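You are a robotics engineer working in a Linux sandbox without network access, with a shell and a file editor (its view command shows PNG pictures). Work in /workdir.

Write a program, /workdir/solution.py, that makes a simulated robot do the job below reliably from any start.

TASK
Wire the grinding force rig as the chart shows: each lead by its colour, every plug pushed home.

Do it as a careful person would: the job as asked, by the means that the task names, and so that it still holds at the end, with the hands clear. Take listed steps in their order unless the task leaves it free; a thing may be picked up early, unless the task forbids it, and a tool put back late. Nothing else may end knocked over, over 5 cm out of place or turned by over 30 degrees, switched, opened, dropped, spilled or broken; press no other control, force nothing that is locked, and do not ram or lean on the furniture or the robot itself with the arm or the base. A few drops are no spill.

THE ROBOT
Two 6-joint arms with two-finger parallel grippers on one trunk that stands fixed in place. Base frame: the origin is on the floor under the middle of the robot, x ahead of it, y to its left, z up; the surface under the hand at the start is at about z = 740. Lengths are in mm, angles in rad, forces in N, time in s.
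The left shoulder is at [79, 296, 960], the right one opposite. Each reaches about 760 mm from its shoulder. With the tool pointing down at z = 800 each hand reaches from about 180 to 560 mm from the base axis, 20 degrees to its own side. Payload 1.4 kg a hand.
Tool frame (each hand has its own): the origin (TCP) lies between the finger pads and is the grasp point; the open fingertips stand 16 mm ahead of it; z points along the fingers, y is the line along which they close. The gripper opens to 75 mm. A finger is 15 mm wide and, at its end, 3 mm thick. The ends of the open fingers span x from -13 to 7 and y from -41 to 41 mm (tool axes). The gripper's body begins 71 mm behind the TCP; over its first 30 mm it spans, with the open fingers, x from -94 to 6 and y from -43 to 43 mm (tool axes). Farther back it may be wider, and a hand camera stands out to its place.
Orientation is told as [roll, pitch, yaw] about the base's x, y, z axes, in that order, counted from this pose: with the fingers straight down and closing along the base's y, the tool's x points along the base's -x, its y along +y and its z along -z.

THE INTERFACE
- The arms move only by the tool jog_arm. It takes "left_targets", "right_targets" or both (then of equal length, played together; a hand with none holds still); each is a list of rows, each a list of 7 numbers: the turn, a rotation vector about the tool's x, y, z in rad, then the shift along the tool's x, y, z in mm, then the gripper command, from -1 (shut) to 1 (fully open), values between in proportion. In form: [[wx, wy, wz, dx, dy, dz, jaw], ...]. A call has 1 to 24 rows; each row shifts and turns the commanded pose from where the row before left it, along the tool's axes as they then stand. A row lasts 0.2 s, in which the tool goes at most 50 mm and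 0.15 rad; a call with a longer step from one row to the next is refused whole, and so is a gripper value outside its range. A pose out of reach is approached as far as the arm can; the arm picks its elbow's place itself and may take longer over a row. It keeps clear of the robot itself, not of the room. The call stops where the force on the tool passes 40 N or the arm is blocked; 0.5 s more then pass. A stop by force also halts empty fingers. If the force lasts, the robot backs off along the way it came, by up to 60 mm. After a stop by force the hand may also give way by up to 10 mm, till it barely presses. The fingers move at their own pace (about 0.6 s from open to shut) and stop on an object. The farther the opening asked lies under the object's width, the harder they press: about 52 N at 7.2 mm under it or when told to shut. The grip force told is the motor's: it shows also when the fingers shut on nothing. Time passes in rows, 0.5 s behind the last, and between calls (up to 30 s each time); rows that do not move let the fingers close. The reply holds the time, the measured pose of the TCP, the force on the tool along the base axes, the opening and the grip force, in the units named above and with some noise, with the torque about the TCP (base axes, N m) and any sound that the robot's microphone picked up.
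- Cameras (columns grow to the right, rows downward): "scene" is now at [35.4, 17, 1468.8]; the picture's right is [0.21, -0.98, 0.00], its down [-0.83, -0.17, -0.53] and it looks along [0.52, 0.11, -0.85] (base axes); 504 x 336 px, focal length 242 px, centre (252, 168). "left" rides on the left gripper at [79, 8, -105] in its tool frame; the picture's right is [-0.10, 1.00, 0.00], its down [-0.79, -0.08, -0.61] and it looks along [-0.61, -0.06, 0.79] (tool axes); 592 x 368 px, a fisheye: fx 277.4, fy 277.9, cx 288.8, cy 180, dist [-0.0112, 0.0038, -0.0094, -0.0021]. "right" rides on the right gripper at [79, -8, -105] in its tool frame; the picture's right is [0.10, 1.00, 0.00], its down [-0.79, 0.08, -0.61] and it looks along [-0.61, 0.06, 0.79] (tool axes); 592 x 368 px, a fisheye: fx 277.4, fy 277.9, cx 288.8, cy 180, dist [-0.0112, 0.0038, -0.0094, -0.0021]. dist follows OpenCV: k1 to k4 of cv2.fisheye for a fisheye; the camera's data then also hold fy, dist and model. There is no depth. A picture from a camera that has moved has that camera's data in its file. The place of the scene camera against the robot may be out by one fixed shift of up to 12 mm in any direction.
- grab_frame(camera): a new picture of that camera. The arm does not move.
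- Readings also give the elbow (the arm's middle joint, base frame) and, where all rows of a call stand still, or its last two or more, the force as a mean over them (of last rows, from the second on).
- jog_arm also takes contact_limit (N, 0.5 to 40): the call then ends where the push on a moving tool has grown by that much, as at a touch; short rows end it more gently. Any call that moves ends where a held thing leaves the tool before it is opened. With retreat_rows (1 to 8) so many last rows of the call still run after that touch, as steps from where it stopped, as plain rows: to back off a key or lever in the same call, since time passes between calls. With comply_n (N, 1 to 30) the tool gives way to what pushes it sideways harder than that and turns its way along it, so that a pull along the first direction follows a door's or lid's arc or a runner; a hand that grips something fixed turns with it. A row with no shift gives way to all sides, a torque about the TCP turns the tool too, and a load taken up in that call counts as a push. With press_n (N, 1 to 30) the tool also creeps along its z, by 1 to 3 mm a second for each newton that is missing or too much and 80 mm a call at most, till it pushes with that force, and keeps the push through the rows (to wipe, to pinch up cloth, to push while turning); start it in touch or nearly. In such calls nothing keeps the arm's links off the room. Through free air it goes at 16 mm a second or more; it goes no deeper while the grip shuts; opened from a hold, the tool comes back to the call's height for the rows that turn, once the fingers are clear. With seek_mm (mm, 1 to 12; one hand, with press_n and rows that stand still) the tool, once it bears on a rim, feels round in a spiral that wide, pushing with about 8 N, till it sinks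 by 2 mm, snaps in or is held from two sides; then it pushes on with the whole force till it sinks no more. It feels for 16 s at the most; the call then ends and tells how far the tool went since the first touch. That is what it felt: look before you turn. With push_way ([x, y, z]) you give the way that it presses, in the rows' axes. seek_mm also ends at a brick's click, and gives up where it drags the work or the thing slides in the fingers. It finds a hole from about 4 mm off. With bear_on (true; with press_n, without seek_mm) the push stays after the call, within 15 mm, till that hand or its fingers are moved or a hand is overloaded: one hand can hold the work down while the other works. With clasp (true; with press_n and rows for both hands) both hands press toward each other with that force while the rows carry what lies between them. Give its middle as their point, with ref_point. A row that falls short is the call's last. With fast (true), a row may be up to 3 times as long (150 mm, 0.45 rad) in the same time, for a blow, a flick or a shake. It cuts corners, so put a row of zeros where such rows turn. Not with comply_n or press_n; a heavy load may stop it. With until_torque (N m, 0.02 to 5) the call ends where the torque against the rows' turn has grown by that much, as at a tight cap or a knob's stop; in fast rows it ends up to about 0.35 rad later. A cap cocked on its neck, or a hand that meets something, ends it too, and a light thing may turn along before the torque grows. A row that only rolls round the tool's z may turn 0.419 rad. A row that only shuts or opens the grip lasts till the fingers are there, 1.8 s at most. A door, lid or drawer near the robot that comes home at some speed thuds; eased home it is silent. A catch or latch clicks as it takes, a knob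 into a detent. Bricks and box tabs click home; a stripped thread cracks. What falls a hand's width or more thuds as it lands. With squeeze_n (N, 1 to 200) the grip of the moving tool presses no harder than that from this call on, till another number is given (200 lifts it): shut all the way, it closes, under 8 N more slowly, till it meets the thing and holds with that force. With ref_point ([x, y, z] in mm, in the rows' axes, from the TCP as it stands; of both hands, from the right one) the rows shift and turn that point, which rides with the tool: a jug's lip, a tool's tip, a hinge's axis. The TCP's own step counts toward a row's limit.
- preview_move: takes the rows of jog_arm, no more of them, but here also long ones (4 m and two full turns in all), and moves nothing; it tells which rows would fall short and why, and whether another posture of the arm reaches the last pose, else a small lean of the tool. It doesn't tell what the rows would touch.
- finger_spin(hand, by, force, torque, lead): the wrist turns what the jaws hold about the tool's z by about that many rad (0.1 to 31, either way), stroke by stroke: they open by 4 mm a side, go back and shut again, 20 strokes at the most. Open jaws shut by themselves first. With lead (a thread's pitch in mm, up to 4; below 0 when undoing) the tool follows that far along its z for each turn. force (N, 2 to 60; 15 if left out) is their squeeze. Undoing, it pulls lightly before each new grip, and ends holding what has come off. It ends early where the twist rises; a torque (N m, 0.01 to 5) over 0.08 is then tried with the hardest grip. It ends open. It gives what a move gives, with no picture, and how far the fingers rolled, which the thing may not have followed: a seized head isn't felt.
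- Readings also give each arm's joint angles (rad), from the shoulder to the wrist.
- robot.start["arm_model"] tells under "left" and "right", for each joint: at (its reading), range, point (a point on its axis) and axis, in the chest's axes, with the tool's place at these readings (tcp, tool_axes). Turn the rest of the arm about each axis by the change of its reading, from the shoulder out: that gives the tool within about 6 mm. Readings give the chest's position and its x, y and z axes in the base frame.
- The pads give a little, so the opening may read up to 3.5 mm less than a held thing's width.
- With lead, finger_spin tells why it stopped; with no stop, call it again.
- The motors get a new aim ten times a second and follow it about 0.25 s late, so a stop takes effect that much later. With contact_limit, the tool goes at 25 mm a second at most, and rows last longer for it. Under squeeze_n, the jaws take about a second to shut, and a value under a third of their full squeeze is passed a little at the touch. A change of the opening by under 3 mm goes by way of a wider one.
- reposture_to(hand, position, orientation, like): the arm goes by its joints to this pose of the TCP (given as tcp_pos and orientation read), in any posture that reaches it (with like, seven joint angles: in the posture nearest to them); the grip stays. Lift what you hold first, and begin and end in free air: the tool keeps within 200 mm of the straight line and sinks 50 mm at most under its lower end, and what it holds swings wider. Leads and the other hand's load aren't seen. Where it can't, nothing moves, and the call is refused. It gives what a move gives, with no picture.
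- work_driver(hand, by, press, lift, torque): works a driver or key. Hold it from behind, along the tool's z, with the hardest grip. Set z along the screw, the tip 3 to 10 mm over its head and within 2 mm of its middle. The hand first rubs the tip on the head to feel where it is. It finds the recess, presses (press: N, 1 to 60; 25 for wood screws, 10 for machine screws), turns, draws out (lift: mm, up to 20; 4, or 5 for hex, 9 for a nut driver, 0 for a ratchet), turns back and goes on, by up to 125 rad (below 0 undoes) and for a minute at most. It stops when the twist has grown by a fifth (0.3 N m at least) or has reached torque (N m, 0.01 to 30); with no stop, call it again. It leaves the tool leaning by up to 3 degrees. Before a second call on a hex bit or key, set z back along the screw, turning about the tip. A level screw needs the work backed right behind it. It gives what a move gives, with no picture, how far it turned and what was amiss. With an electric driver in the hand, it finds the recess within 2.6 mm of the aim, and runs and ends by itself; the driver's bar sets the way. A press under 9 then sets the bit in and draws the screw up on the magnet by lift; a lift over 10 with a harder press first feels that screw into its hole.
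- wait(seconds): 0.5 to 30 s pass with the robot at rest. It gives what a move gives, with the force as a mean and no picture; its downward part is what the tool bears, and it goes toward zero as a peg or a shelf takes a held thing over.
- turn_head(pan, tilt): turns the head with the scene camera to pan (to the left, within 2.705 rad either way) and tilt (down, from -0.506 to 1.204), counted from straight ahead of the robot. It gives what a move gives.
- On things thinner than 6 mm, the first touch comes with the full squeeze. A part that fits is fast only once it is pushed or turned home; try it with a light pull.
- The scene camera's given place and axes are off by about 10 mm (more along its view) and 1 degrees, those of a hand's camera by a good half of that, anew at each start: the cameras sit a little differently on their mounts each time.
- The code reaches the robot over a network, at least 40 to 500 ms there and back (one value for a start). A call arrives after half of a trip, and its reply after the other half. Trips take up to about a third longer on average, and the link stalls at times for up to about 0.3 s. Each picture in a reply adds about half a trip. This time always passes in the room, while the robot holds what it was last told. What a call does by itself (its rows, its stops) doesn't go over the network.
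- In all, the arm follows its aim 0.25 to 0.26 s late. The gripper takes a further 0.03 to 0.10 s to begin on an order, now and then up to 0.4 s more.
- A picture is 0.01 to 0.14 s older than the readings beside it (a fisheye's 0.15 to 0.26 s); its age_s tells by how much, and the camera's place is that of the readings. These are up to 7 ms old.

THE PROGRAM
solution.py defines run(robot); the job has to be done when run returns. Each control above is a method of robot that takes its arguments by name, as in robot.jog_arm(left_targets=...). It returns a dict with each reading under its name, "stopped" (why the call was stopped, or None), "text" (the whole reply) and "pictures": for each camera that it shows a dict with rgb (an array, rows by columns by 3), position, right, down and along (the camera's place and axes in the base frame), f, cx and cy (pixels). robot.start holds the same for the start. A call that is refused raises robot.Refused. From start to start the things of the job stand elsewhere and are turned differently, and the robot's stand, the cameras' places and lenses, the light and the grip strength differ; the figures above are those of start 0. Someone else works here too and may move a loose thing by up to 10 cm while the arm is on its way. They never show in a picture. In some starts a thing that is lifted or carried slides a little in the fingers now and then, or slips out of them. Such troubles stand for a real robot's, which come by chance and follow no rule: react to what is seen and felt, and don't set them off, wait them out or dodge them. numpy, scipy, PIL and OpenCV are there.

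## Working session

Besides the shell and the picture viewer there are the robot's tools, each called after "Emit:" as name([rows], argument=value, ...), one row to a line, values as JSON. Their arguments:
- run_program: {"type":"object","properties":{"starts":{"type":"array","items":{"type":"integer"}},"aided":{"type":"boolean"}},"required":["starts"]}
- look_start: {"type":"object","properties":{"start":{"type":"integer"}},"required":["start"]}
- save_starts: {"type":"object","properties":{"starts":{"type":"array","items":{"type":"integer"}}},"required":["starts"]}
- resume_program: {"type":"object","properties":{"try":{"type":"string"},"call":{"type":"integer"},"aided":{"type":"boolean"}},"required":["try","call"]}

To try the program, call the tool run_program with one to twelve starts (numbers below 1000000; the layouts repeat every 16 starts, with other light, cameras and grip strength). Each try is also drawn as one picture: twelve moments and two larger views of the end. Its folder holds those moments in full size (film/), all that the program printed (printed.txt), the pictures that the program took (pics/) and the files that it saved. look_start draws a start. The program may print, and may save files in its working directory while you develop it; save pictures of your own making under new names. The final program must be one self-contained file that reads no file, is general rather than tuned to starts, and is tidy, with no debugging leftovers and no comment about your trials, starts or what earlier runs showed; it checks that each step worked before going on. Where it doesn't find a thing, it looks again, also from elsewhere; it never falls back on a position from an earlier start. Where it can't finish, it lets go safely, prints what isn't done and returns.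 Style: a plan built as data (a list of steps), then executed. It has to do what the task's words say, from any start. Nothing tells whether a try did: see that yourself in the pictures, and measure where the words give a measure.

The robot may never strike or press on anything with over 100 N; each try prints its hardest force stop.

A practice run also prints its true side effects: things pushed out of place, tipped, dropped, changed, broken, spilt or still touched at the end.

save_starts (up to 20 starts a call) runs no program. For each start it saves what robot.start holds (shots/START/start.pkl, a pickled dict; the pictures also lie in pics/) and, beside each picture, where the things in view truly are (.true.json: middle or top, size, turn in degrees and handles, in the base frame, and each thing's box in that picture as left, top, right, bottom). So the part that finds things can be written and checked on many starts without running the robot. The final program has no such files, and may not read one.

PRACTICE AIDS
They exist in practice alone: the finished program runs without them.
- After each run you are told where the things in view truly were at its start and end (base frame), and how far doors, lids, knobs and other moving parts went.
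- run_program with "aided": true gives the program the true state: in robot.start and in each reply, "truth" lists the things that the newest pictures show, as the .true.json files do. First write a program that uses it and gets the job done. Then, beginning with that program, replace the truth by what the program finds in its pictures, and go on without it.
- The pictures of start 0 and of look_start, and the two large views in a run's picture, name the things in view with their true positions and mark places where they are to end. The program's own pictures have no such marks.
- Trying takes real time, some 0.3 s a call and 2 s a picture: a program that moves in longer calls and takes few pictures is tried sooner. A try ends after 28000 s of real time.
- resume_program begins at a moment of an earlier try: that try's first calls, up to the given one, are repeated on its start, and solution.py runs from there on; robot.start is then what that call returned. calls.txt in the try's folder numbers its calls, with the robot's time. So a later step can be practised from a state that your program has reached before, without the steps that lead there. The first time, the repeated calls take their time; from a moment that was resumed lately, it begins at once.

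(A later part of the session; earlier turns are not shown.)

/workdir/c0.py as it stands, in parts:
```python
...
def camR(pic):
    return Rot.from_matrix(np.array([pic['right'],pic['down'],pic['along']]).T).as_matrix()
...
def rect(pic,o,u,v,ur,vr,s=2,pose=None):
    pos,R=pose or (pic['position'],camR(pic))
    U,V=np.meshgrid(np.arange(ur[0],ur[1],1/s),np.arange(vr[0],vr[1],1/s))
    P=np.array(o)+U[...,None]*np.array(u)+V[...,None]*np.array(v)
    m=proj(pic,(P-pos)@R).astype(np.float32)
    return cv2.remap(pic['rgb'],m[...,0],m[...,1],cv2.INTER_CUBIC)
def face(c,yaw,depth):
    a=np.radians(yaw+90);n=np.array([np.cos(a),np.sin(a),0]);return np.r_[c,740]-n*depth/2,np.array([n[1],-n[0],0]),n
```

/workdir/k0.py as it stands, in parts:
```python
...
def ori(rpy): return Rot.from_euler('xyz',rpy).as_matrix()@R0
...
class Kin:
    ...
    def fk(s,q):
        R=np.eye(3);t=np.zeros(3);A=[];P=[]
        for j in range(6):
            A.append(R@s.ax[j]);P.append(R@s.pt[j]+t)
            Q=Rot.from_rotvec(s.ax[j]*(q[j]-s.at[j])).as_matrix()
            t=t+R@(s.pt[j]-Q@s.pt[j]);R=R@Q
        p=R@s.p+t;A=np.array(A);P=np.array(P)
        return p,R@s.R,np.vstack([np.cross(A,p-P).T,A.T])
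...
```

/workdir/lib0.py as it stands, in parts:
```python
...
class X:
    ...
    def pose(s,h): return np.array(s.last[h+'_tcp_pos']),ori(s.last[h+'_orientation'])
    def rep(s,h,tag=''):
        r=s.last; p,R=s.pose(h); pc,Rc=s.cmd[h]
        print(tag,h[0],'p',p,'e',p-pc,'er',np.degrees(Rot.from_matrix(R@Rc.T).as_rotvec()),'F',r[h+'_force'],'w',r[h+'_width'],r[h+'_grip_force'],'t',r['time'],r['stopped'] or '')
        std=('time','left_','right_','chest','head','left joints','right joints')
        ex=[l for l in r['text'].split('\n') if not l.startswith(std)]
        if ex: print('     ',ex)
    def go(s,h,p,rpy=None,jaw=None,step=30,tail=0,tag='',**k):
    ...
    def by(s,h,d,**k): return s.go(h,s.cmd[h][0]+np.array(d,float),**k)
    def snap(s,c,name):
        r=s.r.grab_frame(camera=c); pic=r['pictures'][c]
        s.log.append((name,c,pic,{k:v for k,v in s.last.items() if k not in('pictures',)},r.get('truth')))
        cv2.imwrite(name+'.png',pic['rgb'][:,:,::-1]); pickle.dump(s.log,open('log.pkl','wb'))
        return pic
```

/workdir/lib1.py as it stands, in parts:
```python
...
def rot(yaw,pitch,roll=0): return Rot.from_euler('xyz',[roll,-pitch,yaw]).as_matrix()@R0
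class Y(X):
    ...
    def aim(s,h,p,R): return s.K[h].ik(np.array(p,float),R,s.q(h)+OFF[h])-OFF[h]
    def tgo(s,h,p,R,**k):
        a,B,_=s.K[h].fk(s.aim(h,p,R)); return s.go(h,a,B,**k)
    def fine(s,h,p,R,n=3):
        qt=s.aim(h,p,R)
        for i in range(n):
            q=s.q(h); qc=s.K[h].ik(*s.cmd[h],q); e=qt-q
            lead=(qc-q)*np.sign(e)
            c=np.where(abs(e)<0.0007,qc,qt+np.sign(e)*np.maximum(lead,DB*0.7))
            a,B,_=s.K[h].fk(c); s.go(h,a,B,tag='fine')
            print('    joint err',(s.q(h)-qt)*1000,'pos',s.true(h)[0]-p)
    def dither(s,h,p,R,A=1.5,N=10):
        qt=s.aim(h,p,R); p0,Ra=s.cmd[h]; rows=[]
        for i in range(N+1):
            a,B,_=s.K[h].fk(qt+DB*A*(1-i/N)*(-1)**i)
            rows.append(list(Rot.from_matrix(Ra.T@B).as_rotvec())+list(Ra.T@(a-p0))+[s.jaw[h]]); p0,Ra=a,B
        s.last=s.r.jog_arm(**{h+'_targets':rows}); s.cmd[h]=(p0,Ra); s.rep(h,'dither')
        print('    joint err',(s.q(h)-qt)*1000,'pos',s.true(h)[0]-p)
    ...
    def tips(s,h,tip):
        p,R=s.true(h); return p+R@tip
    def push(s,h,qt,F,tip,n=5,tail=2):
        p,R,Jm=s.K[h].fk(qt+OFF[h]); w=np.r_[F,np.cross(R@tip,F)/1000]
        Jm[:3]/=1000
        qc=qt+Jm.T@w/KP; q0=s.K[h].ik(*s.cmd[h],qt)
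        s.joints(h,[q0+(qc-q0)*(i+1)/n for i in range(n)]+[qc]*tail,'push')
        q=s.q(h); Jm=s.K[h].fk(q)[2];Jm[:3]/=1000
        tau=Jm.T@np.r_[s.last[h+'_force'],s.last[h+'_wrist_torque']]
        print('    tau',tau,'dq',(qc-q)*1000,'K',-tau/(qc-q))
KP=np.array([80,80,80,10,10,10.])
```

View /workdir/v/a.png

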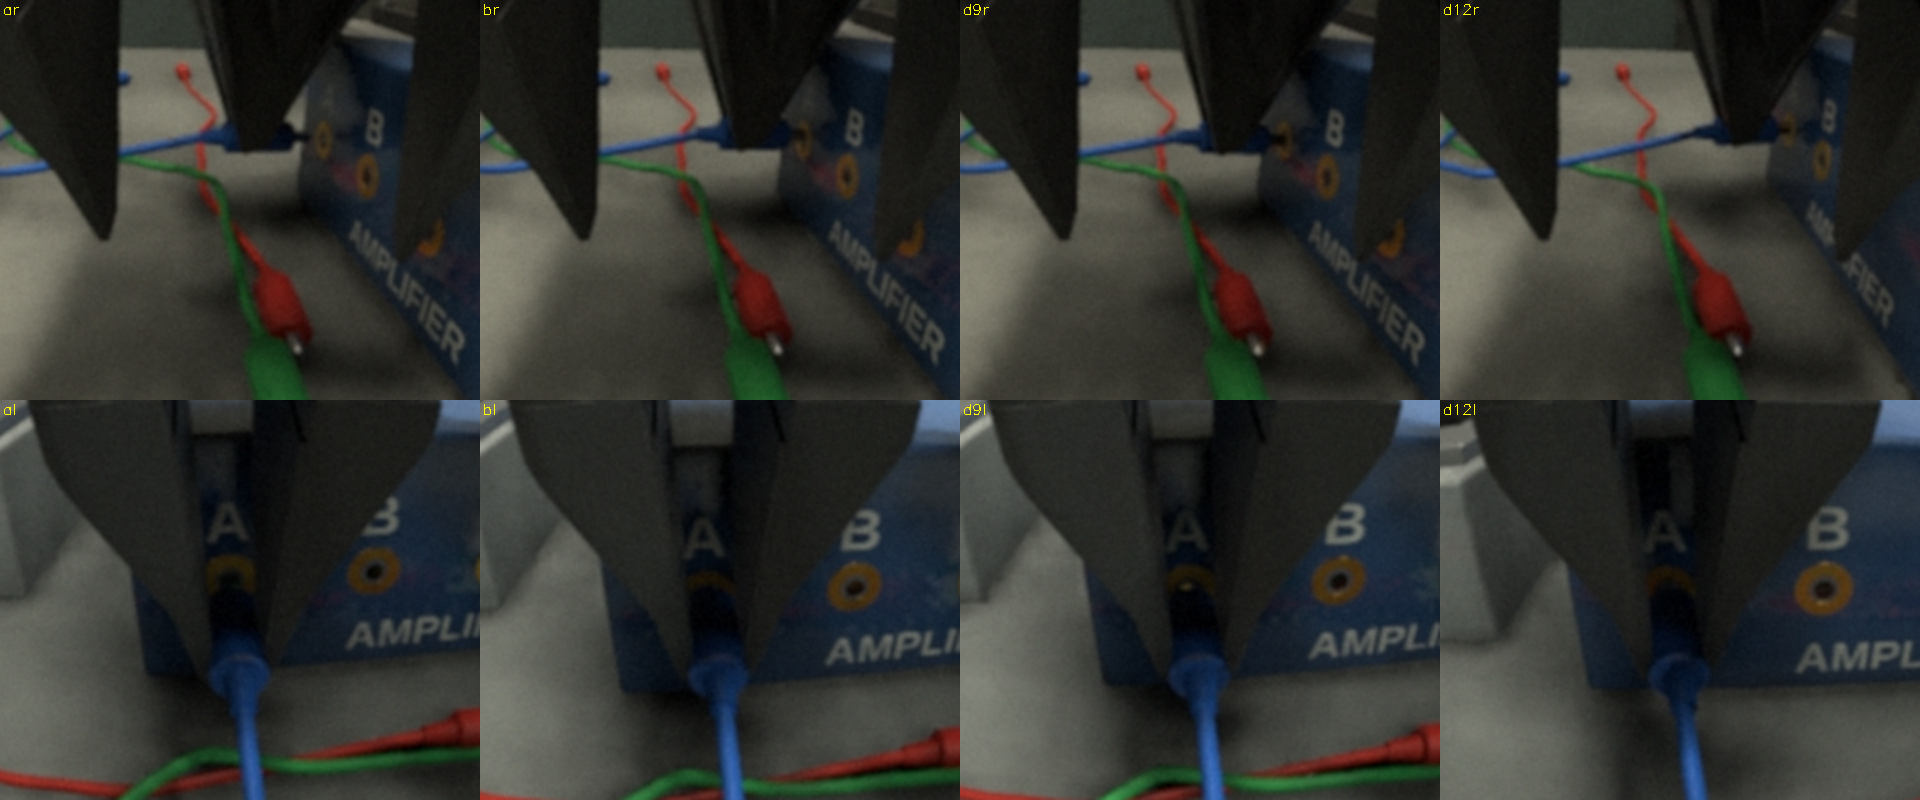

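```bash
cd /workdir; cat > t.py <<'EOF'
from c0 import *
st=pickle.load(open('shots/0/start.pkl','rb'))
L=pickle.load(open('runs/003_start0/log.pkl','rb'))
K={h:Kin(st,h) for h in('left','right')}
A={'left':np.array([-10.93,22.24,8.27,-20.03,-36.92,46.99,-8.47,1.63,-4.72,-4.25,-12.04,-16.02]),'right':np.array([-6.04,29.65,8.75,-28.25,-29.63,-28.23,-4.28,-0.33,-7.14,-4.2,4.95,3.07])}
def cam(e):
    nm,c,pic,r,_=e;a=A[c]
    q=np.array(r[c+'_joint angles'])[J];pm=np.array(r[c+'_tcp_pos']);Rm=ori(r[c+'_orientation'])
    Cp=Rm.T@(pic['position']-pm);CR=Rm.T@camR(pic)
    p0,Ra,_=K[c].fk(q);p1,Rb,_=K[c].fk(q+a[:6]/1000);p=pm+p1-p0;R=Rb@Ra.T@Rm
    return (p+R@(Cp+a[6:9])+[0,0,6.6],R@CR@Rot.from_rotvec(a[9:12]/1000).as_matrix())
if __name__=='__main__':
  out=[]
  for i,c,y in[(4,[459,136],-90),(6,[459,136],-90),(15,[458,-317],-88),(15,[454,-223],-85),(19,[345,-16],-84),(18,[423,65],96)]:
    a=np.radians(y);d=np.array([np.cos(a),np.sin(a),0]);u=np.array([d[1],-d[0],0])
    im=rect(L[i][2],np.r_[c,747],d,u,(-45,45),(-18,18),6,cam(L[i])).copy()
    for k in range(-40,41,5): cv2.line(im,((k+45)*6,0),((k+45)*6,12 if k%10 else 24),(255,255,255))
    out.append(im)
  cv2.imwrite('v/a.png',np.vstack([np.hstack(out[:3]),np.hstack(out[3:])])[:,:,::-1])
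EOF
python3 t.py
```

```text
(no output)
```

View /workdir/v/a.png

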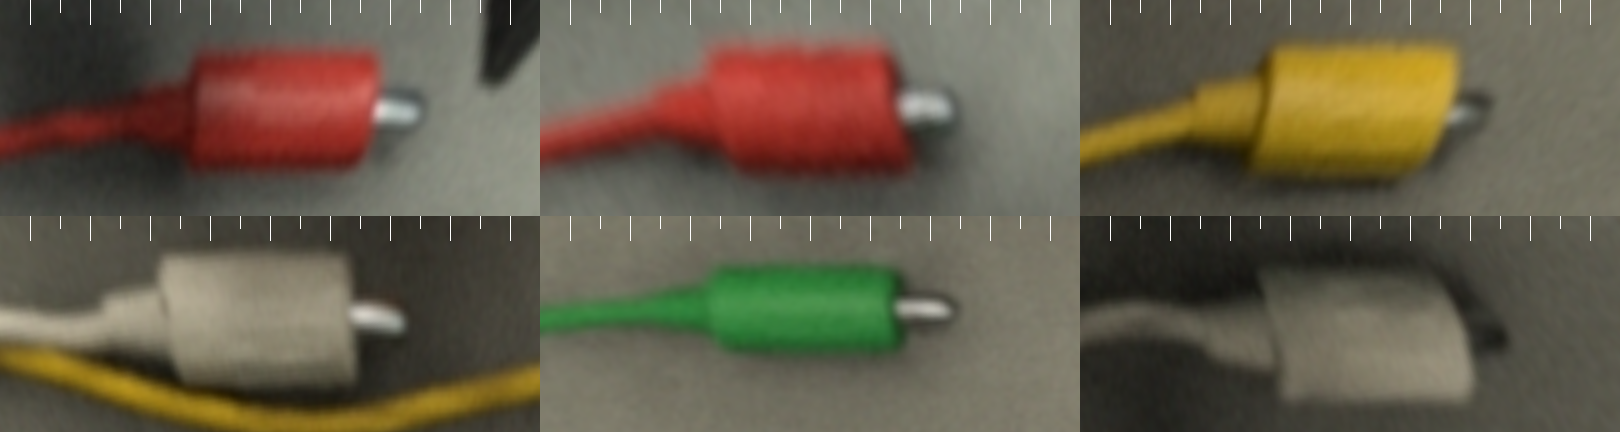

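```bash
cd /workdir; python3 -c "
import cv2,numpy as np
def f(n,b):
    im=cv2.imread(f'runs/006_start0/{n}.png')[::-1,::-1][b[1]:b[3],b[0]:b[2]]
    im=(255*(im/255.)**0.55).astype(np.uint8)
    return cv2.resize(im,None,fx=7,fy=7,interpolation=cv2.INTER_CUBIC)
a=np.hstack([f(n,(300,135,368,185)) for n in['ar','br','d6r','d9r']])
b=np.hstack([f(n,(262,165,330,235)) for n in['al','bl','d6l','d9l']])
cv2.imwrite('v/a.png',np.vstack([a,b]))"
```

```text
(no output)
```

View /workdir/v/a.png

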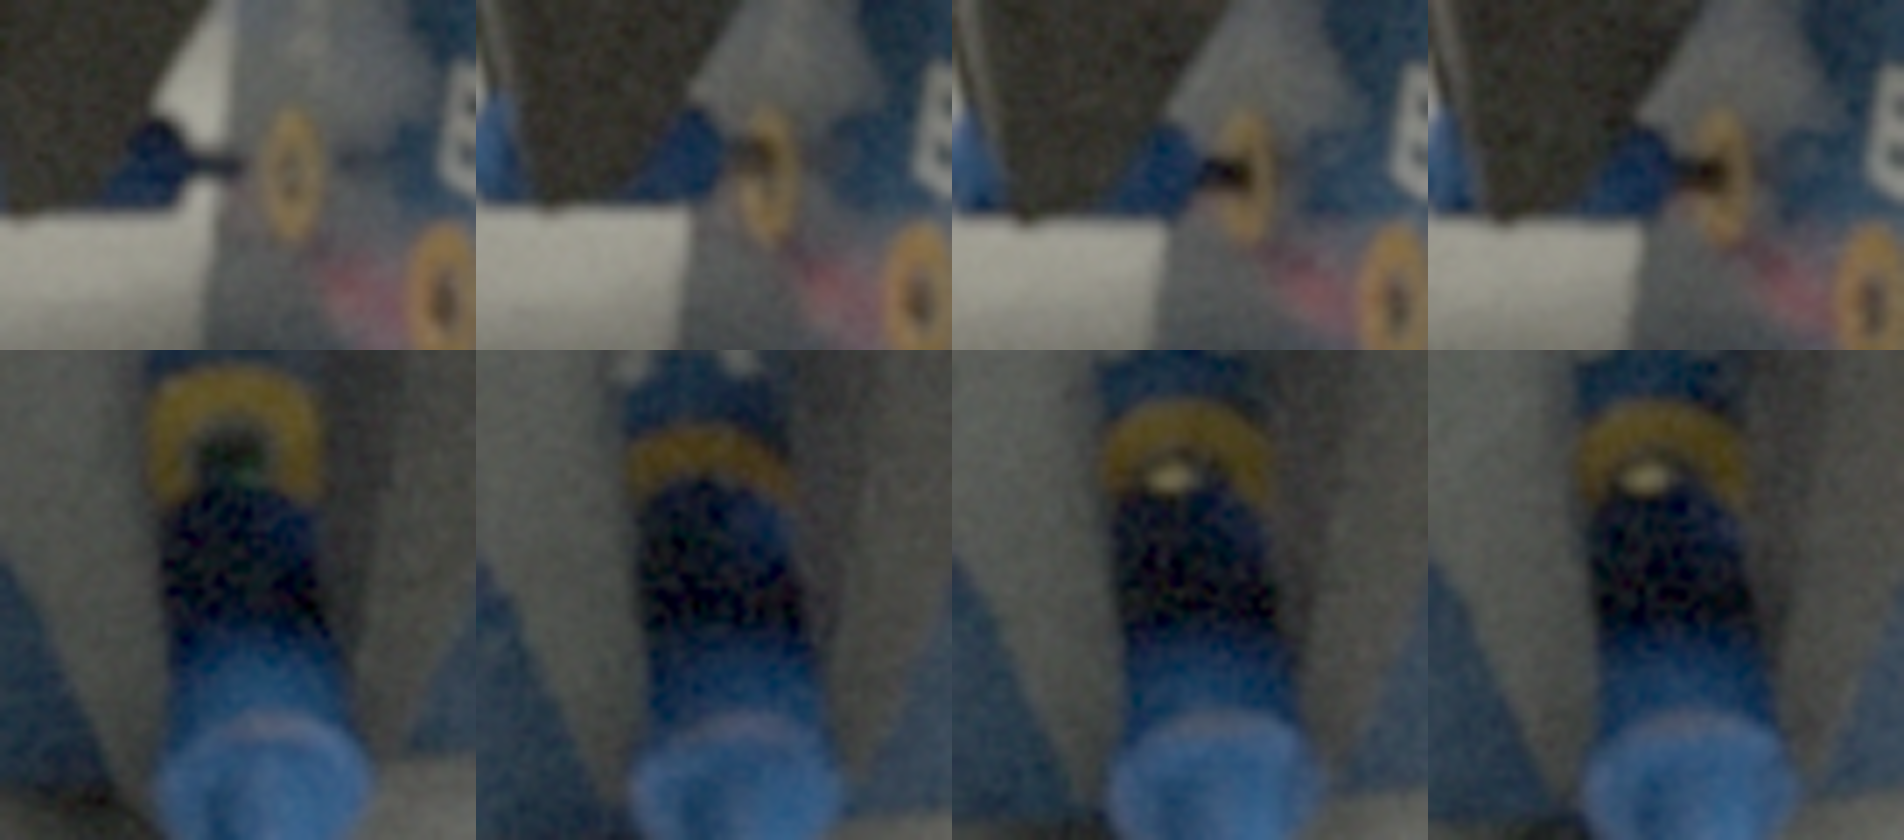

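```bash
cd /workdir; sed -i "s/^        print('    tau'/        if 0: print('    tau'/; s/^        print('    joint err/        if 0: print('    joint err/" lib1.py; sed -i "s/^    def rep(s,h,tag=''):/    quiet=False\n    def rep(s,h,tag=''):/; s/^        print(tag,h\[0\]/        if not s.quiet: print(tag,h[0]/" lib0.py; cat > e.py <<'EOF'
def run(robot):
    x=Y(robot,pickle.load(open('/workdir/shots/0/start.pkl','rb')));h='left';x.jaw[h]=-1;x.quiet=True
    o,u,n=face([593,143],-86,180);S=o+u*(-80+2.6)+[0,0,33.4-2]
    R=rot(np.radians(4),0.3)
    tip=np.array([0,0,9.])+R.T@n*30.5
    def tr(tag):
        d=x.tips(h,tip)-S
        print(tag,np.array([d@n,d@u,d[2]]),x.last[h+'_force'],[(t['centre'],t['yaw'],t['tilt']) for t in x.last.get('truth',[]) if t['name']=='blue plug' and t['centre'][1]<300])
    def both(nm):
        x.snap('right',nm+'r');x.snap(h,nm+'l');tr(nm)
    x.by('right',[0,55,-15],tail=1)
    for dz in(-1.5,-3,-4.5,0):
      for du in(0,1.5,-1.5):
        T=S+u*du+[0,0,dz]
        x.dither(h,T-n*2-R@tip,R)
        qt=x.aim(h,T+n*3-R@tip,R)
        x.push(h,qt,n*2,tip,3,0);tr(f'{du} {dz} a')
        x.push(h,qt,n*7,tip,3,2);x.snap('right',f'g{du}_{dz}');tr(f'{du} {dz} b')
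        d=(x.tips(h,tip)-S)@n
        if d>6.5: both('in');return
        x.push(h,x.aim(h,T-n*4-R@tip,R),n*0,tip,3,0)
EOF
cat lib0.py k0.py <(tail -n +2 c0.py) lib1.py e.py > solution.py
```

```text
(no output)
```

Emit:
resume_program(try="004_start0", call=29, aided=true)

```text
start 0: the program ran to its end; ended at 124 s after 61 calls; force stops 0; side effects: fr blue b is still touched; picture: runs/007_start0/film.png
truly, at the start (base frame, mm): red lead middle [459.0, 341.0, 742.0]; red plug middle [459.0, 546.0, 746.0], turned 0.0 degrees; red plug middle [459.0, 136.0, 746.0], turned 0.0 degrees; green lead middle [328.0, 187.0, 742.0]; green plug middle [307.0, 390.0, 746.0], turned 4.0 degrees; green plug middle [345.0, -16.0, 746.0], turned 6.0 degrees; blue lead middle [339.0, 290.0, 744.0]; blue plug middle [382.0, 482.0, 746.0], turned 0.0 degrees; blue plug middle [305.0, 99.0, 746.0], turned 6.0 degrees; white lead middle [439.0, -79.0, 750.0]; white plug middle [423.0, 65.0, 746.0], turned 6.0 degrees; white plug middle [454.0, -223.0, 747.0], turned 5.0 degrees; yellow lead middle [452.0, -172.0, 742.0]; yellow plug middle [447.0, -27.0, 746.0], turned 2.0 degrees; yellow plug middle [458.0, -317.0, 746.0], turned 2.0 degrees; amplifier middle [593.0, 143.0, 782.0], turned -86.0 degrees
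truly, at the end (base frame, mm): red lead middle [460.0, 341.0, 742.0]; red plug middle [459.0, 546.0, 746.0], turned 0.0 degrees; red plug middle [461.0, 136.0, 746.0], turned -1.0 degrees; green lead middle [388.0, 276.0, 748.0]; green plug middle [306.0, 454.0, 746.0], turned -168.0 degrees; green plug middle [451.0, 99.0, 746.0], turned 0.0 degrees; blue lead middle [358.0, 314.0, 753.0]; blue plug middle [468.0, 216.0, 777.0], turned 91.0 degrees; white lead middle [439.0, -79.0, 750.0]; white plug middle [423.0, 65.0, 746.0], turned 6.0 degrees; yellow lead middle [452.0, -172.0, 742.0]; yellow plug middle [447.0, -27.0, 746.0], turned 2.0 degrees; amplifier middle [593.0, 143.0, 782.0], turned -86.0 degrees; logger middle [558.0, -77.0, 782.0], turned -84.0 degrees; force plate middle [609.0, 384.0, 789.0], turned -95.0 degrees; wiring chart middle [820.0, 17.0, 873.0], turned -90.0 degrees
0 -1.5 a [ 1.48 -0.69 -0.08] [-5.4, 0.7, -1.1] [([474.0, 215.0, 780.0], 93.0, 90)]
0 -1.5 b [ 3.34 -1.76  0.82] [-5.7, 0.0, -0.5] [([474.0, 215.0, 780.0], 94.0, 90)]
1.5 -1.5 a [ 1.73 -0.98  0.27] [-5.5, 0.9, -1.2] [([474.0, 215.0, 780.0], 94.0, 90)]
1.5 -1.5 b [ 3.86 -1.7   0.77] [-8.9, 0.1, -0.1] [([474.0, 215.0, 780.0], 94.0, 90)]
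-1.5 -1.5 a [ 1.84 -1.28  0.06] [-1.6, -1.5, -1.0] [([474.0, 215.0, 780.0], 93.0, 90)]
-1.5 -1.5 b [ 3.54 -1.75  0.45] [-8.6, -0.6, 0.7] [([474.0, 215.0, 780.0], 94.0, 90)]
0 -3 a [ 1.94 -0.96 -0.36] [-5.1, -0.5, 0.5] [([474.0, 215.0, 780.0], 95.0, 91)]
0 -3 b [ 3.46 -1.65  0.36] [-9.9, 0.5, 0.9] [([474.0, 215.0, 780.0], 95.0, 91)]
1.5 -3 a [ 1.95 -0.7  -0.15] [-5.8, 0.5, -1.4] [([474.0, 215.0, 780.0], 96.0, 91)]
1.5 -3 b [ 3.47 -1.72  0.57] [-11.0, 1.3, -0.7] [([474.0, 215.0, 780.0], 95.0, 90)]
-1.5 -3 a [ 1.96 -1.3  -0.12] [-0.7, -0.7, 0.6] [([474.0, 215.0, 780.0], 95.0, 90)]
-1.5 -3 b [ 3.55 -1.8   0.22] [-8.9, -1.1, 0.2] [([474.0, 215.0, 780.0], 95.0, 90)]
0 -4.5 a [ 2.06 -1.04 -0.23] [-5.5, 0.1, -0.7] [([474.0, 215.0, 780.0], 95.0, 91)]
0 -4.5 b [ 3.76 -1.75  0.25] [-10.8, 0.2, 0.1] [([474.0, 215.0, 780.0], 95.0, 90)]
1.5 -4.5 a [ 1.43  0.33 -0.13] [-2.9, -0.1, 0.6] [([474.0, 215.0, 780.0], 95.0, 90)]
1.5 -4.5 b [ 3.42 -1.55  0.21] [-10.7, 1.8, 0.6] [([474.0, 215.0, 780.0], 95.0, 90)]
-1.5 -4.5 a [ 1.97 -1.2  -0.15] [-2.7, -0.3, 0.7] [([474.0, 215.0, 780.0], 95.0, 91)]
-1.5 -4.5 b [ 3.67 -1.9   0.18] [-10.1, 0.4, 0.7] [([474.0, 215.0, 780.0], 95.0, 91)]
0 0 a [ 2.04 -0.86 -0.27] [-5.7, 0.6, -0.5] [([474.0, 215.0, 780.0], 95.0, 91)]
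0 0 b [ 3.65 -1.61  0.58] [-9.9, 0.2, -1.4] [([474.0, 215.0, 780.0], 95.0, 90)]
1.5 0 a [ 1.37 -0.28 -0.04] [-3.8, 0.8, -1.5] [([474.0, 215.0, 780.0], 95.0, 90)]
1.5 0 b [ 3.44 -1.5   0.75] [-9.6, 1.6, -0.8] [([474.0, 215.0, 780.0], 95.0, 90)]
-1.5 0 a [ 1.96 -0.48  1.34] [-5.0, 0.4, -0.8] [([474.0, 214.0, 781.0], 95.0, 90)]
-1.5 0 b [ 3.7  -1.32  2.25] [-6.1, -0.5, -1.6] [([474.0, 214.0, 781.0], 95.0, 90)]
```

```bash
cd /workdir; cat > e.py <<'EOF'
def run(robot):
    x=Y(robot,pickle.load(open('/workdir/shots/0/start.pkl','rb')));h='left';x.jaw[h]=-1
    o,u,n=face([593,143],-86,180);S=o+u*(-80+1.6)+[0,0,33.4-2]
    R=rot(np.radians(4),0.3)
    tip=np.array([0,0,9.])+R.T@n*30.5
    def tr(tag):
        d=x.tips(h,tip)-S
        print('  >>',tag,np.array([d@n,d@u,d[2]]),x.last[h+'_force'],[(t['centre'],t['yaw'],t['tilt']) for t in x.last.get('truth',[]) if t['name']=='amplifier' or t['name']=='blue plug' and t['centre'][1]<300])
    x.by('right',[0,-50,80],jaw=-1)
    x.tgo('right',[545,60,860],rot(0.3,0.3),tail=1)
    x.last=robot.jog_arm(right_targets=[[0]*6+[-1]]*4,press_n=20,bear_on=True,push_way=list(x.pose('right')[1].T@[0,0,-1]));x.rep('right')
    x.dither(h,S-n*4-R@tip,R)
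    qt=x.aim(h,S+n*4-R@tip,R)
    for F in(2,6,9,11,12.5,14,15.5,17):
        x.push(h,qt,n*F,tip,2,2);x.snap(h,f'l{F}');tr(F)
        if x.last['stopped'] or (x.tips(h,tip)-S)@n>10:break
EOF
cat lib0.py k0.py <(tail -n +2 c0.py) lib1.py e.py > solution.py
```

```text
(no output)
```

Emit:
resume_program(try="004_start0", call=29, aided=true)

```text
start 0: the program ran to its end; ended at 55 s after 14 calls; force stops 1, the hardest at 40 N; side effects: fr blue b is still touched; fr amp is still touched; picture: runs/008_start0/film.png
truly, at the start (base frame, mm): red lead middle [459.0, 341.0, 742.0]; red plug middle [459.0, 546.0, 746.0], turned 0.0 degrees; red plug middle [459.0, 136.0, 746.0], turned 0.0 degrees; green lead middle [328.0, 187.0, 742.0]; green plug middle [307.0, 390.0, 746.0], turned 4.0 degrees; green plug middle [345.0, -16.0, 746.0], turned 6.0 degrees; blue lead middle [339.0, 290.0, 744.0]; blue plug middle [382.0, 482.0, 746.0], turned 0.0 degrees; blue plug middle [305.0, 99.0, 746.0], turned 6.0 degrees; white lead middle [439.0, -79.0, 750.0]; white plug middle [423.0, 65.0, 746.0], turned 6.0 degrees; white plug middle [454.0, -223.0, 747.0], turned 5.0 degrees; yellow lead middle [452.0, -172.0, 742.0]; yellow plug middle [447.0, -27.0, 746.0], turned 2.0 degrees; yellow plug middle [458.0, -317.0, 746.0], turned 2.0 degrees; amplifier middle [593.0, 143.0, 782.0], turned -86.0 degrees
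truly, at the end (base frame, mm): red lead middle [460.0, 341.0, 742.0]; red plug middle [459.0, 546.0, 746.0], turned 0.0 degrees; red plug middle [461.0, 136.0, 746.0], turned -1.0 degrees; green lead middle [388.0, 276.0, 746.0]; green plug middle [306.0, 454.0, 746.0], turned -168.0 degrees; green plug middle [451.0, 99.0, 746.0], turned -1.0 degrees; blue lead middle [369.0, 318.0, 752.0]; blue plug middle [392.0, 496.0, 746.0], turned -35.0 degrees; blue plug middle [494.0, 233.0, 779.0], turned 104.0 degrees; white lead middle [439.0, -79.0, 750.0]; white plug middle [423.0, 65.0, 746.0], turned 6.0 degrees; yellow lead middle [452.0, -172.0, 742.0]; yellow plug middle [447.0, -27.0, 746.0], turned 2.0 degrees; logger middle [558.0, -77.0, 782.0], turned -84.0 degrees; amplifier middle [604.0, 152.0, 782.0], turned -92.0 degrees; force plate middle [609.0, 384.0, 789.0], turned -95.0 degrees
 r p [441.2   3.6 882.6] e [ -0.4   0.5 -11.5] er [-0.87  0.86  0.35] F [0.6, 0.6, -1.7] w 0.0 34.6 t 40.9 
 r p [508.3  34.6 875. ] e [2.54 4.46 9.6 ] er [ 1.3  -1.23  1.02] F [-0.1, -0.3, 1.4] w 0.0 34.5 t 43.5 
 r p [503.   31.1 844.9] e [ -2.76   0.96 -20.5 ] er [-0.39  1.13  1.05] F [-4.4, -2.2, -1.0] w 0.0 0.0 t 44.6 stopped in row 3 (right hand): the force on the tool passed its limit at 40 N (the readings are from after the stop); the commanded pose is now the measured one
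      ['stops so far: 1, the hardest at 40 N', 'stopped in row 3 (right hand): the force on the tool passed its limit at 40 N (the readings are from after the stop); the commanded pose is now the measured one']
dither l p [462.  214.7 789.7] e [-1.14 -0.82 -0.62] er [-0.05  0.36 -0.09] F [-1.4, 1.3, -0.1] w 11.8 52.5 t 47.4 
      ['stops so far: 1, the hardest at 40 N']
push l p [468.5 215.8 790.9] e [-18.71   0.54  -5.72] er [ 0.22  3.54 -0.15] F [-3.1, 0.6, 0.6] w 11.8 52.2 t 48.8 
      ['stops so far: 1, the hardest at 40 N']
  >> 2 [ 1.43 -0.05  0.48] [-3.1, 0.6, 0.6] [([473.0, 215.0, 780.0], 92.0, 89)]
push l p [470.2 216.4 791.1] e [-48.58   2.23 -20.62] er [ 0.87 10.51 -0.78] F [-9.6, 0.4, -1.3] w 11.8 52.5 t 50.3 
      ['stops so far: 1, the hardest at 40 N']
  >> 6 [ 3.22 -0.64  0.77] [-9.6, 0.4, -1.3] [([474.0, 215.0, 780.0], 92.0, 89)]
push l p [471.2 216.8 791.5] e [-70.39   3.01 -33.98] er [ 1.38 15.73 -1.34] F [-11.0, 0.6, -1.0] w 11.8 51.6 t 51.8 
      ['stops so far: 1, the hardest at 40 N']
  >> 9 [ 4.29 -1.05  1.24] [-11.0, 0.6, -1.0] [([474.0, 215.0, 780.0], 93.0, 89)]
push l p [472.5 217.4 791.5] e [-83.77   3.65 -44.28] er [ 1.71 19.03 -1.73] F [-14.9, 0.2, -1.4] w 11.8 52.1 t 53.4 
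      ['stops so far: 1, the hardest at 40 N']
  >> 11 [ 5.68 -1.61  1.38] [-14.9, 0.2, -1.4] [([475.0, 216.0, 780.0], 93.0, 90)]
push l p [490.2 231.  790.4] e [-76.76  17.16 -53.66] er [ 3.53 17.98 -0.18] F [-8.3, 3.1, -7.6] w 11.8 51.7 t 55.0 
      ['stops so far: 1, the hardest at 40 N']
  >> 12.5 [ 24.82 -15.16   2.12] [-8.3, 3.1, -7.6] [([494.0, 233.0, 779.0], 104.0, 93)]
```

```bash
cd /workdir; sed -i "s/^        ex=\[l for l in r\['text'\].split('\\\\n') if not l.startswith(std)\]/        ex=[l for l in r['text'].split('\\\\n') if not l.startswith(std+('stops so','stopped in'))]/" lib0.py; python3 - <<'EOF'
s=open('e.py').read()
a=s.index("    x.tgo('right',[545");b=s.index("    x.dither(h,S-n*4")
s=s[:a]+"""    Rr=rot(0.5,0.7);ft=np.array([0,0,16.])
    x.tgo('right',np.array([530,70,850])-Rr@ft,Rr,tail=1)
    x.tgo('right',np.array([530,70,800])-Rr@ft,Rr,contact_limit=5,step=5);print(x.tips('right',ft))
    q=x.q('right');x.push('right',q,np.array([0,0,-12]),ft,4,1);print(x.tips('right',ft))
    x.push('right',q,np.array([0,0,-22]),ft,4,1);print(x.tips('right',ft));x.snap('right','hold')
"""+s[b:]
s=s.replace("for F in(2,6,9,11,12.5,14,15.5,17)","for F in(2,6,10,12,14,16,18,21)").replace("tr(F)\n","tr(F);print('     right',x.last['right_force'])\n")
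open('e.py','w').write(s)
EOF
cat lib0.py k0.py <(tail -n +2 c0.py) lib1.py e.py > solution.py
```

```text
(no output)
```

Emit:
resume_program(try="004_start0", call=29, aided=true)

```text
start 0: the program ran to its end; ended at 59 s after 15 calls; force stops 0; side effects: fr blue b is still touched; picture: runs/009_start0/film.png
truly, at the start (base frame, mm): red lead middle [459.0, 341.0, 742.0]; red plug middle [459.0, 546.0, 746.0], turned 0.0 degrees; red plug middle [459.0, 136.0, 746.0], turned 0.0 degrees; green lead middle [328.0, 187.0, 742.0]; green plug middle [307.0, 390.0, 746.0], turned 4.0 degrees; green plug middle [345.0, -16.0, 746.0], turned 6.0 degrees; blue lead middle [339.0, 290.0, 744.0]; blue plug middle [382.0, 482.0, 746.0], turned 0.0 degrees; blue plug middle [305.0, 99.0, 746.0], turned 6.0 degrees; white lead middle [439.0, -79.0, 750.0]; white plug middle [423.0, 65.0, 746.0], turned 6.0 degrees; white plug middle [454.0, -223.0, 747.0], turned 5.0 degrees; yellow lead middle [452.0, -172.0, 742.0]; yellow plug middle [447.0, -27.0, 746.0], turned 2.0 degrees; yellow plug middle [458.0, -317.0, 746.0], turned 2.0 degrees; amplifier middle [593.0, 143.0, 782.0], turned -86.0 degrees
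truly, at the end (base frame, mm): red lead middle [460.0, 341.0, 742.0]; red plug middle [459.0, 546.0, 746.0], turned 0.0 degrees; red plug middle [461.0, 136.0, 746.0], turned -1.0 degrees; green lead middle [388.0, 276.0, 746.0]; green plug middle [306.0, 454.0, 746.0], turned -168.0 degrees; green plug middle [452.0, 99.0, 747.0], turned 0.0 degrees; blue lead middle [363.0, 316.0, 753.0]; blue plug middle [392.0, 496.0, 746.0], turned -35.0 degrees; blue plug middle [481.0, 223.0, 779.0], turned 95.0 degrees; white lead middle [439.0, -79.0, 750.0]; white plug middle [423.0, 65.0, 746.0], turned 6.0 degrees; yellow lead middle [452.0, -172.0, 742.0]; yellow plug middle [447.0, -27.0, 746.0], turned 2.0 degrees; amplifier middle [598.0, 147.0, 782.0], turned -89.0 degrees; logger middle [558.0, -77.0, 782.0], turned -84.0 degrees; force plate middle [609.0, 384.0, 789.0], turned -95.0 degrees
 r p [441.2   3.6 882.6] e [ -0.4   0.5 -11.5] er [-0.87  0.86  0.35] F [0.6, 0.6, -1.7] w 0.0 34.6 t 40.9 
 r p [517.8  64.7 878.4] e [-2.49  0.39 -0.84] er [0.07 0.28 1.07] F [-2.9, -2.7, 0.3] w 0.0 34.5 t 43.0 
 r p [522.9  70.1 842.4] e [ 1.23  4.63 13.22] er [ 0.98 -0.86  1.05] F [-0.4, -0.8, 1.7] w 0.0 35.1 t 45.8 
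[531.64  75.24 813.45]
push r p [519.9  69.4 838.6] e [50.14 41.45 76.88] er [ 10.32 -13.15  -0.09] F [0.8, -1.1, 11.2] w 0.0 34.9 t 47.4 
[528.41  74.43 809.55]
push r p [523.9  70.4 842.1] e [105.54  83.59 130.18] er [ 19.9  -25.69  -0.54] F [-1.5, -0.5, 2.3] w 0.0 34.9 t 49.5 stopped in row 5 (right hand): the arm was blocked (hand on something outside); the commanded pose is now the measured one
[532.71  75.55 813.23]
dither l p [463.5 214.6 791.2] e [ 0.36 -0.92  0.88] er [-0.05 -0.04 -0.03] F [-1.1, 0.5, 0.1] w 11.8 52.0 t 52.4 
push l p [469.  216.1 790.8] e [-18.21   0.84  -5.82] er [ 0.33  3.43 -0.11] F [-5.2, 0.0, 0.2] w 11.8 51.8 t 53.8 
  >> 2 [ 1.97 -0.35  0.43] [-5.2, 0.0, 0.2] [([474.0, 215.0, 780.0], 93.0, 90), ([593.0, 143.0, 782.0], -86.0, 0)]
     right [-1.4, -0.3, 0.6]
push l p [470.4 216.5 791.1] e [-48.38   2.33 -20.62] er [ 0.98 10.4  -0.73] F [-10.2, -0.1, -0.2] w 11.8 51.6 t 55.3 
  >> 6 [ 3.45 -0.77  0.82] [-10.2, -0.1, -0.2] [([474.0, 215.0, 780.0], 92.0, 89), ([593.0, 143.0, 782.0], -86.0, 0)]
     right [-2.0, -1.7, 0.7]
push l p [471.7 216.9 791.6] e [-77.28   3.15 -38.92] er [ 1.67 17.58 -1.5 ] F [-11.3, -0.7, 0.0] w 11.8 52.2 t 56.9 
  >> 10 [ 4.8  -1.17  1.27] [-11.3, -0.7, 0.0] [([474.0, 215.0, 781.0], 92.0, 89), ([593.0, 143.0, 782.0], -86.0, 0)]
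     right [-1.1, -1.7, -0.2]
push l p [472.6 223.4 789.2] e [-90.83   9.6  -52.05] er [ 2.43 21.3  -1.91] F [0.0, -0.1, 0.3] w 11.8 51.6 t 59.0 stopped in row 4 (left hand): the arm was blocked (hand on something outside); the commanded pose is now the measured one
  >> 12 [ 6.09 -7.64 -1.22] [0.0, -0.1, 0.3] [([478.0, 223.0, 779.0], 93.0, 90), ([598.0, 147.0, 782.0], -89.0, 0)]
     right [-0.7, -0.4, 0.3]
```

```bash
cd /workdir; cat > e.py <<'EOF'
def run(robot):
    x=Y(robot)
    x.go('right',[300,-200,1000],[0,0,0])
    x.tgo('left',[330,150,900],rot(0,0),jaw=-0.63,tail=3)
    x.tgo('right',[340,20,900],rot(1.57,0.8),tail=2);x.snap('right','a')
    x.tgo('right',[340,-10,980],rot(1.57,0.8),tail=2);x.snap('right','b')
    x.tgo('left',[330,200,900],rot(-1.57,0),jaw=-0.35,tail=3);x.snap('right','c')
    x.tgo('right',[340,-10,900],rot(1.57,0.8),tail=2);x.snap('right','d')
EOF
cat lib0.py k0.py <(tail -n +2 c0.py) lib1.py e.py > solution.py
```

```text
(no output)
```

Emit:
run_program(starts=[0])

```text
start 0: the program ran to its end; ended at 15 s after 10 calls; force stops 0; side effects: none; picture: runs/010_start0/film.png
truly, at the start (base frame, mm): red lead middle [459.0, 341.0, 742.0]; red plug middle [459.0, 546.0, 746.0], turned 0.0 degrees; red plug middle [459.0, 136.0, 746.0], turned 0.0 degrees; green lead middle [328.0, 187.0, 742.0]; green plug middle [307.0, 390.0, 746.0], turned 4.0 degrees; green plug middle [345.0, -16.0, 746.0], turned 6.0 degrees; blue lead middle [339.0, 290.0, 744.0]; blue plug middle [382.0, 482.0, 746.0], turned 0.0 degrees; blue plug middle [305.0, 99.0, 746.0], turned 6.0 degrees; white lead middle [439.0, -79.0, 750.0]; white plug middle [423.0, 65.0, 746.0], turned 6.0 degrees; white plug middle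 [454.0, -223.0, 747.0], turned 5.0 degrees; yellow lead middle [452.0, -172.0, 742.0]; yellow plug middle [447.0, -27.0, 746.0], turned 2.0 degrees; yellow plug middle [458.0, -317.0, 746.0], turned 2.0 degrees; amplifier middle [593.0, 143.0, 782.0], turned -86.0 degrees
truly, at the end (base frame, mm): red lead middle [459.0, 341.0, 742.0]; red plug middle [459.0, 546.0, 746.0], turned 0.0 degrees; red plug middle [459.0, 136.0, 746.0], turned 0.0 degrees; green lead middle [328.0, 187.0, 742.0]; green plug middle [307.0, 390.0, 746.0], turned 4.0 degrees; green plug middle [345.0, -16.0, 746.0], turned 6.0 degrees; blue lead middle [339.0, 290.0, 744.0]; blue plug middle [382.0, 482.0, 746.0], turned 0.0 degrees; blue plug middle [305.0, 99.0, 746.0], turned 6.0 degrees; white lead middle [439.0, -79.0, 750.0]; white plug middle [423.0, 65.0, 746.0], turned 6.0 degrees; white plug middle [454.0, -223.0, 747.0], turned 5.0 degrees; yellow lead middle [452.0, -172.0, 742.0]; yellow plug middle [447.0, -27.0, 746.0], turned 2.0 degrees; yellow plug middle [458.0, -317.0, 746.0], turned 2.0 degrees; logger middle [558.0, -77.0, 782.0], turned -84.0 degrees
 r p [ 303.2 -199.8  998.5] e [ 3.2  0.2 -1.5] er [-0.52 -0.23 -0.23] F [2.5, 2.0, 1.2] w 75.0 0.0 t 1.6 
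 l p [330.7 153.8 911.6] e [ 0.51 -1.31  3.26] er [-0.65 -0.36 -0.13] F [-1.3, -0.7, 0.6] w 13.5 0.1 t 3.5 
 r p [341.4  15.7 912.1] e [ 2.01 -2.16  1.8 ] er [-0.12 -0.27 -0.94] F [-1.4, -1.2, 0.6] w 75.0 0.0 t 7.5 
 r p [335.6 -16.  983.3] e [-1.22 -1.93 -6.45] er [-0.78  0.5  -0.4 ] F [-0.1, -0.7, -1.3] w 75.0 0.0 t 9.2 
 l p [333.8 202.6 909.2] e [ 0.76 -0.22 -0.51] er [0.25 0.23 0.43] F [1.6, -0.8, -0.2] w 24.5 0.1 t 13.4 
 r p [340.7 -12.4 915.2] e [ 1.42 -0.12  5.58] er [-0.06 -0.46 -0.52] F [-0.2, -0.4, 1.0] w 75.0 0.0 t 15.1
```

```bash
cd /workdir; cat > t2.py <<'EOF'
from t import *
L=pickle.load(open('runs/010_start0/log.pkl','rb'))
out=[]
for e in L:
    r=e[3];q=np.array(r['left_joint angles'])[J];p,R,_=K['left'].fk(q+A['left'][:6]/1000);p=p+[0,0,6.6]
    if e[0] in 'ab': o,u,name=p-R[:,1]*7,-R[:,0],'-x'
    else: o,u,name=p-R[:,0]*40,R[:,1],'y'
    im=rect(e[2],o,u,R[:,2],(-120,120),(-200,30),2,cam(e))
    im=(255*(im/255.)**0.5).astype(np.uint8)
    for k in range(-120,120,20):
        for j in range(-200,31,20): cv2.circle(im,((k+120)*2,(j+200)*2),2 if k or j else 4,(255,255,0),-1)
    out.append(im)
cv2.imwrite('v/a.png',np.hstack(out)[:,:,::-1])
EOF
python3 t2.py
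```

```text
(no output)
```

View /workdir/v/a.png

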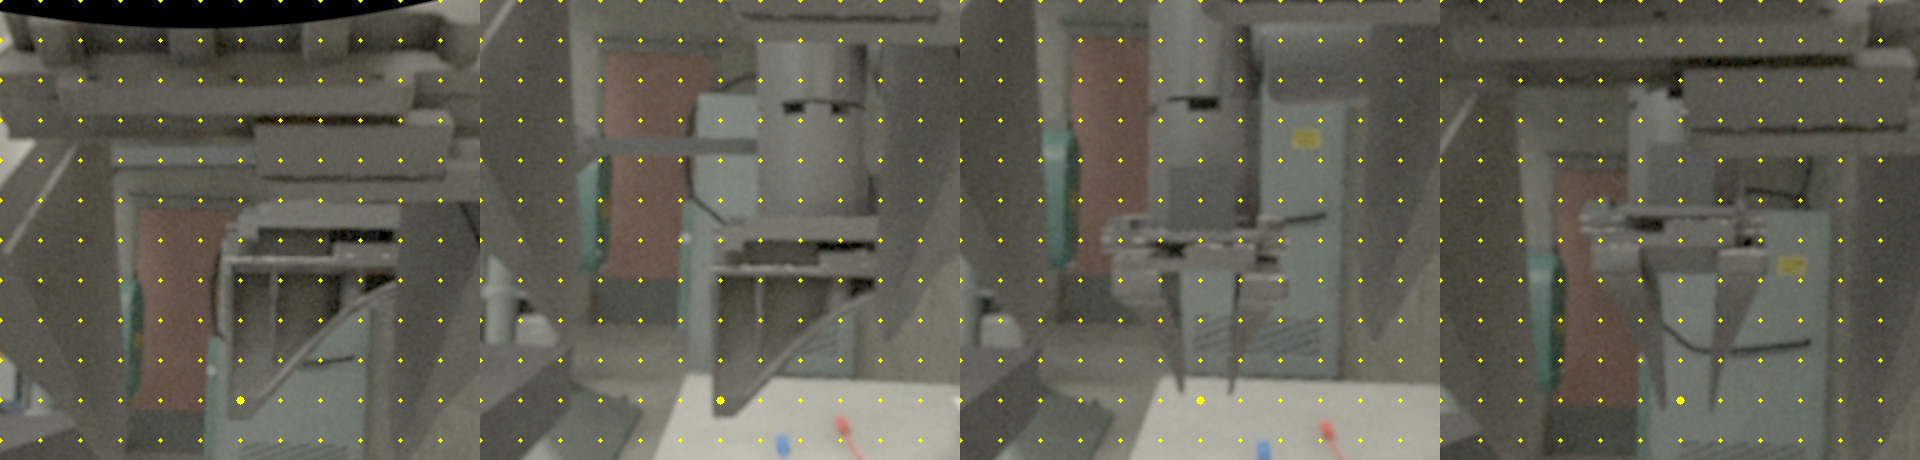

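```bash
cd /workdir; cat > e.py <<'EOF'
def run(robot):
    x=Y(robot);h='left';x.quiet=True
    x.go('right',[300,-400,1000],[0,0,0])
    P=0.65
    yaw=np.radians(-84);R=rot(yaw,P);d=np.array([np.cos(yaw),np.sin(yaw),0])
    corner=np.array([5.5,0,16]);G=np.array([345,-16,733.4])-d*9
    p=G-R@corner
    x.tgo(h,p+[0,0,100],R,jaw=-0.33,tail=1);x.snap(h,'a0')
    x.tgo(h,p+[0,0,25],R,tail=1);x.dither(h,p+[0,0,25],R);x.snap(h,'a1')
    x.quiet=False
    x.tgo(h,p+[0,0,-25],R,contact_limit=4,step=4);print('corner',x.tips(h,corner),G);x.snap(h,'a3')
    x.by(h,[0,0,0],jaw=-1,tail=2);x.snap(h,'a5')
    def tr(tag):
        print('  >>',tag,[(t['centre'],t['yaw'],t['tilt']) for t in x.last.get('truth',[]) if t['name']=='amplifier' or t['name']=='green plug' and t['centre'][1]<300])
    x.by(h,[0,0,50],tail=1);x.snap(h,'a6');tr('')
    o,u,n=face([593,143],-86,180);S=o+u*(10+1.6)+[0,0,33.4-2]
    R=rot(np.radians(4),P);tip=corner+R.T@(n*34+[0,0,7])
    x.tgo(h,S-n*60-R@tip,R,tail=1);x.snap(h,'b0');tr('')
    x.tgo(h,S-n*25-R@tip,R,tail=1);x.dither(h,S-n*25-R@tip,R);x.snap(h,'b1');tr('')
    x.tgo('right',[440,20,790],rot(1.3,0.5),tail=1);x.snap('right','c0');tr('')
EOF
cat lib0.py k0.py <(tail -n +2 c0.py) lib1.py e.py > solution.py
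```

```text
(no output)
```

Emit:
run_program(starts=[0], aided=true)

```text
start 0: the program ran to its end; ended at 29 s after 19 calls; force stops 0; side effects: fr green b is still touched; picture: runs/011_start0/film.png
truly, at the start (base frame, mm): red lead middle [459.0, 341.0, 742.0]; red plug middle [459.0, 546.0, 746.0], turned 0.0 degrees; red plug middle [459.0, 136.0, 746.0], turned 0.0 degrees; green lead middle [328.0, 187.0, 742.0]; green plug middle [307.0, 390.0, 746.0], turned 4.0 degrees; green plug middle [345.0, -16.0, 746.0], turned 6.0 degrees; blue lead middle [339.0, 290.0, 744.0]; blue plug middle [382.0, 482.0, 746.0], turned 0.0 degrees; blue plug middle [305.0, 99.0, 746.0], turned 6.0 degrees; white lead middle [439.0, -79.0, 750.0]; white plug middle [423.0, 65.0, 746.0], turned 6.0 degrees; white plug middle [454.0, -223.0, 747.0], turned 5.0 degrees; yellow lead middle [452.0, -172.0, 742.0]; yellow plug middle [447.0, -27.0, 746.0], turned 2.0 degrees; yellow plug middle [458.0, -317.0, 746.0], turned 2.0 degrees; amplifier middle [593.0, 143.0, 782.0], turned -86.0 degrees
truly, at the end (base frame, mm): red lead middle [459.0, 341.0, 742.0]; red plug middle [459.0, 136.0, 746.0], turned 0.0 degrees; green lead middle [334.0, 206.0, 751.0]; green plug middle [308.0, 391.0, 746.0], turned 8.0 degrees; green plug middle [452.0, 125.0, 780.0], turned 94.0 degrees; blue lead middle [337.0, 290.0, 744.0]; blue plug middle [304.0, 99.0, 746.0], turned 7.0 degrees; white lead middle [439.0, -79.0, 750.0]; white plug middle [423.0, 65.0, 746.0], turned 6.0 degrees; white plug middle [454.0, -223.0, 747.0], turned 5.0 degrees; yellow lead middle [452.0, -172.0, 742.0]; yellow plug middle [447.0, -27.0, 746.0], turned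 2.0 degrees; logger middle [558.0, -77.0, 782.0], turned -84.0 degrees; amplifier middle [593.0, 143.0, 782.0], turned -86.0 degrees; heat probe middle [554.0, -262.0, 803.0], turned -104.0 degrees; force plate middle [609.0, 384.0, 789.0], turned -95.0 degrees
 l p [352.   -5.1 756.2] e [ 2.01 -1.67 24.08] er [-0.23 -0.34 -0.09] F [-0.3, 0.9, 0.0] w 25.1 0.1 t 13.7 stopped in row 10 (left hand): the force on the tool changed by as much as was asked; the commanded pose now lies on the row's line, as far along as the tool got
corner [346.65  -9.16 732.31] [344.06  -7.05 733.4 ]
 l p [350.6  -4.4 756.2] e [-1.4  0.7  0. ] er [0.1  0.37 0.01] F [-0.7, -0.3, 0.1] w 11.7 52.0 t 15.2 
 l p [346.   -1.1 797.9] e [-6.   4.  -8.3] er [ 0.87  1.33 -0.14] F [1.1, 0.7, -1.5] w 11.7 52.0 t 16.5 
  >>  [([343.0, -12.0, 788.0], 4.0, 89)]
 l p [403.6 119.9 791.6] e [-4.3  -0.43  1.22] er [ 0.08  0.04 -0.53] F [-1.1, 1.2, -0.2] w 11.7 51.6 t 20.0 
  >>  [([416.0, 120.0, 781.0], 94.0, 91), ([593.0, 143.0, 782.0], -86.0, 0)]
 l p [438.9 124.9 793.3] e [-3.68  2.19  2.31] er [ 0.24 -0.04  0.53] F [-1.5, 0.1, 0.0] w 11.7 52.5 t 21.3 
dither l p [438.9 124.4 790.4] e [-3.68  1.69 -0.59] er [0.33 0.53 0.08] F [-0.5, 0.8, 0.1] w 11.7 51.9 t 24.1 
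  >>  [([452.0, 125.0, 780.0], 94.0, 90), ([593.0, 143.0, 782.0], -86.0, 0)]
 r p [439.9  11.9 803.3] e [-1.18 -7.75 -0.94] er [-0.82 -0.26 -1.06] F [-1.7, -1.9, -0.3] w 75.0 0.0 t 28.4 
  >>  [([452.0, 125.0, 780.0], 94.0, 90)]
```

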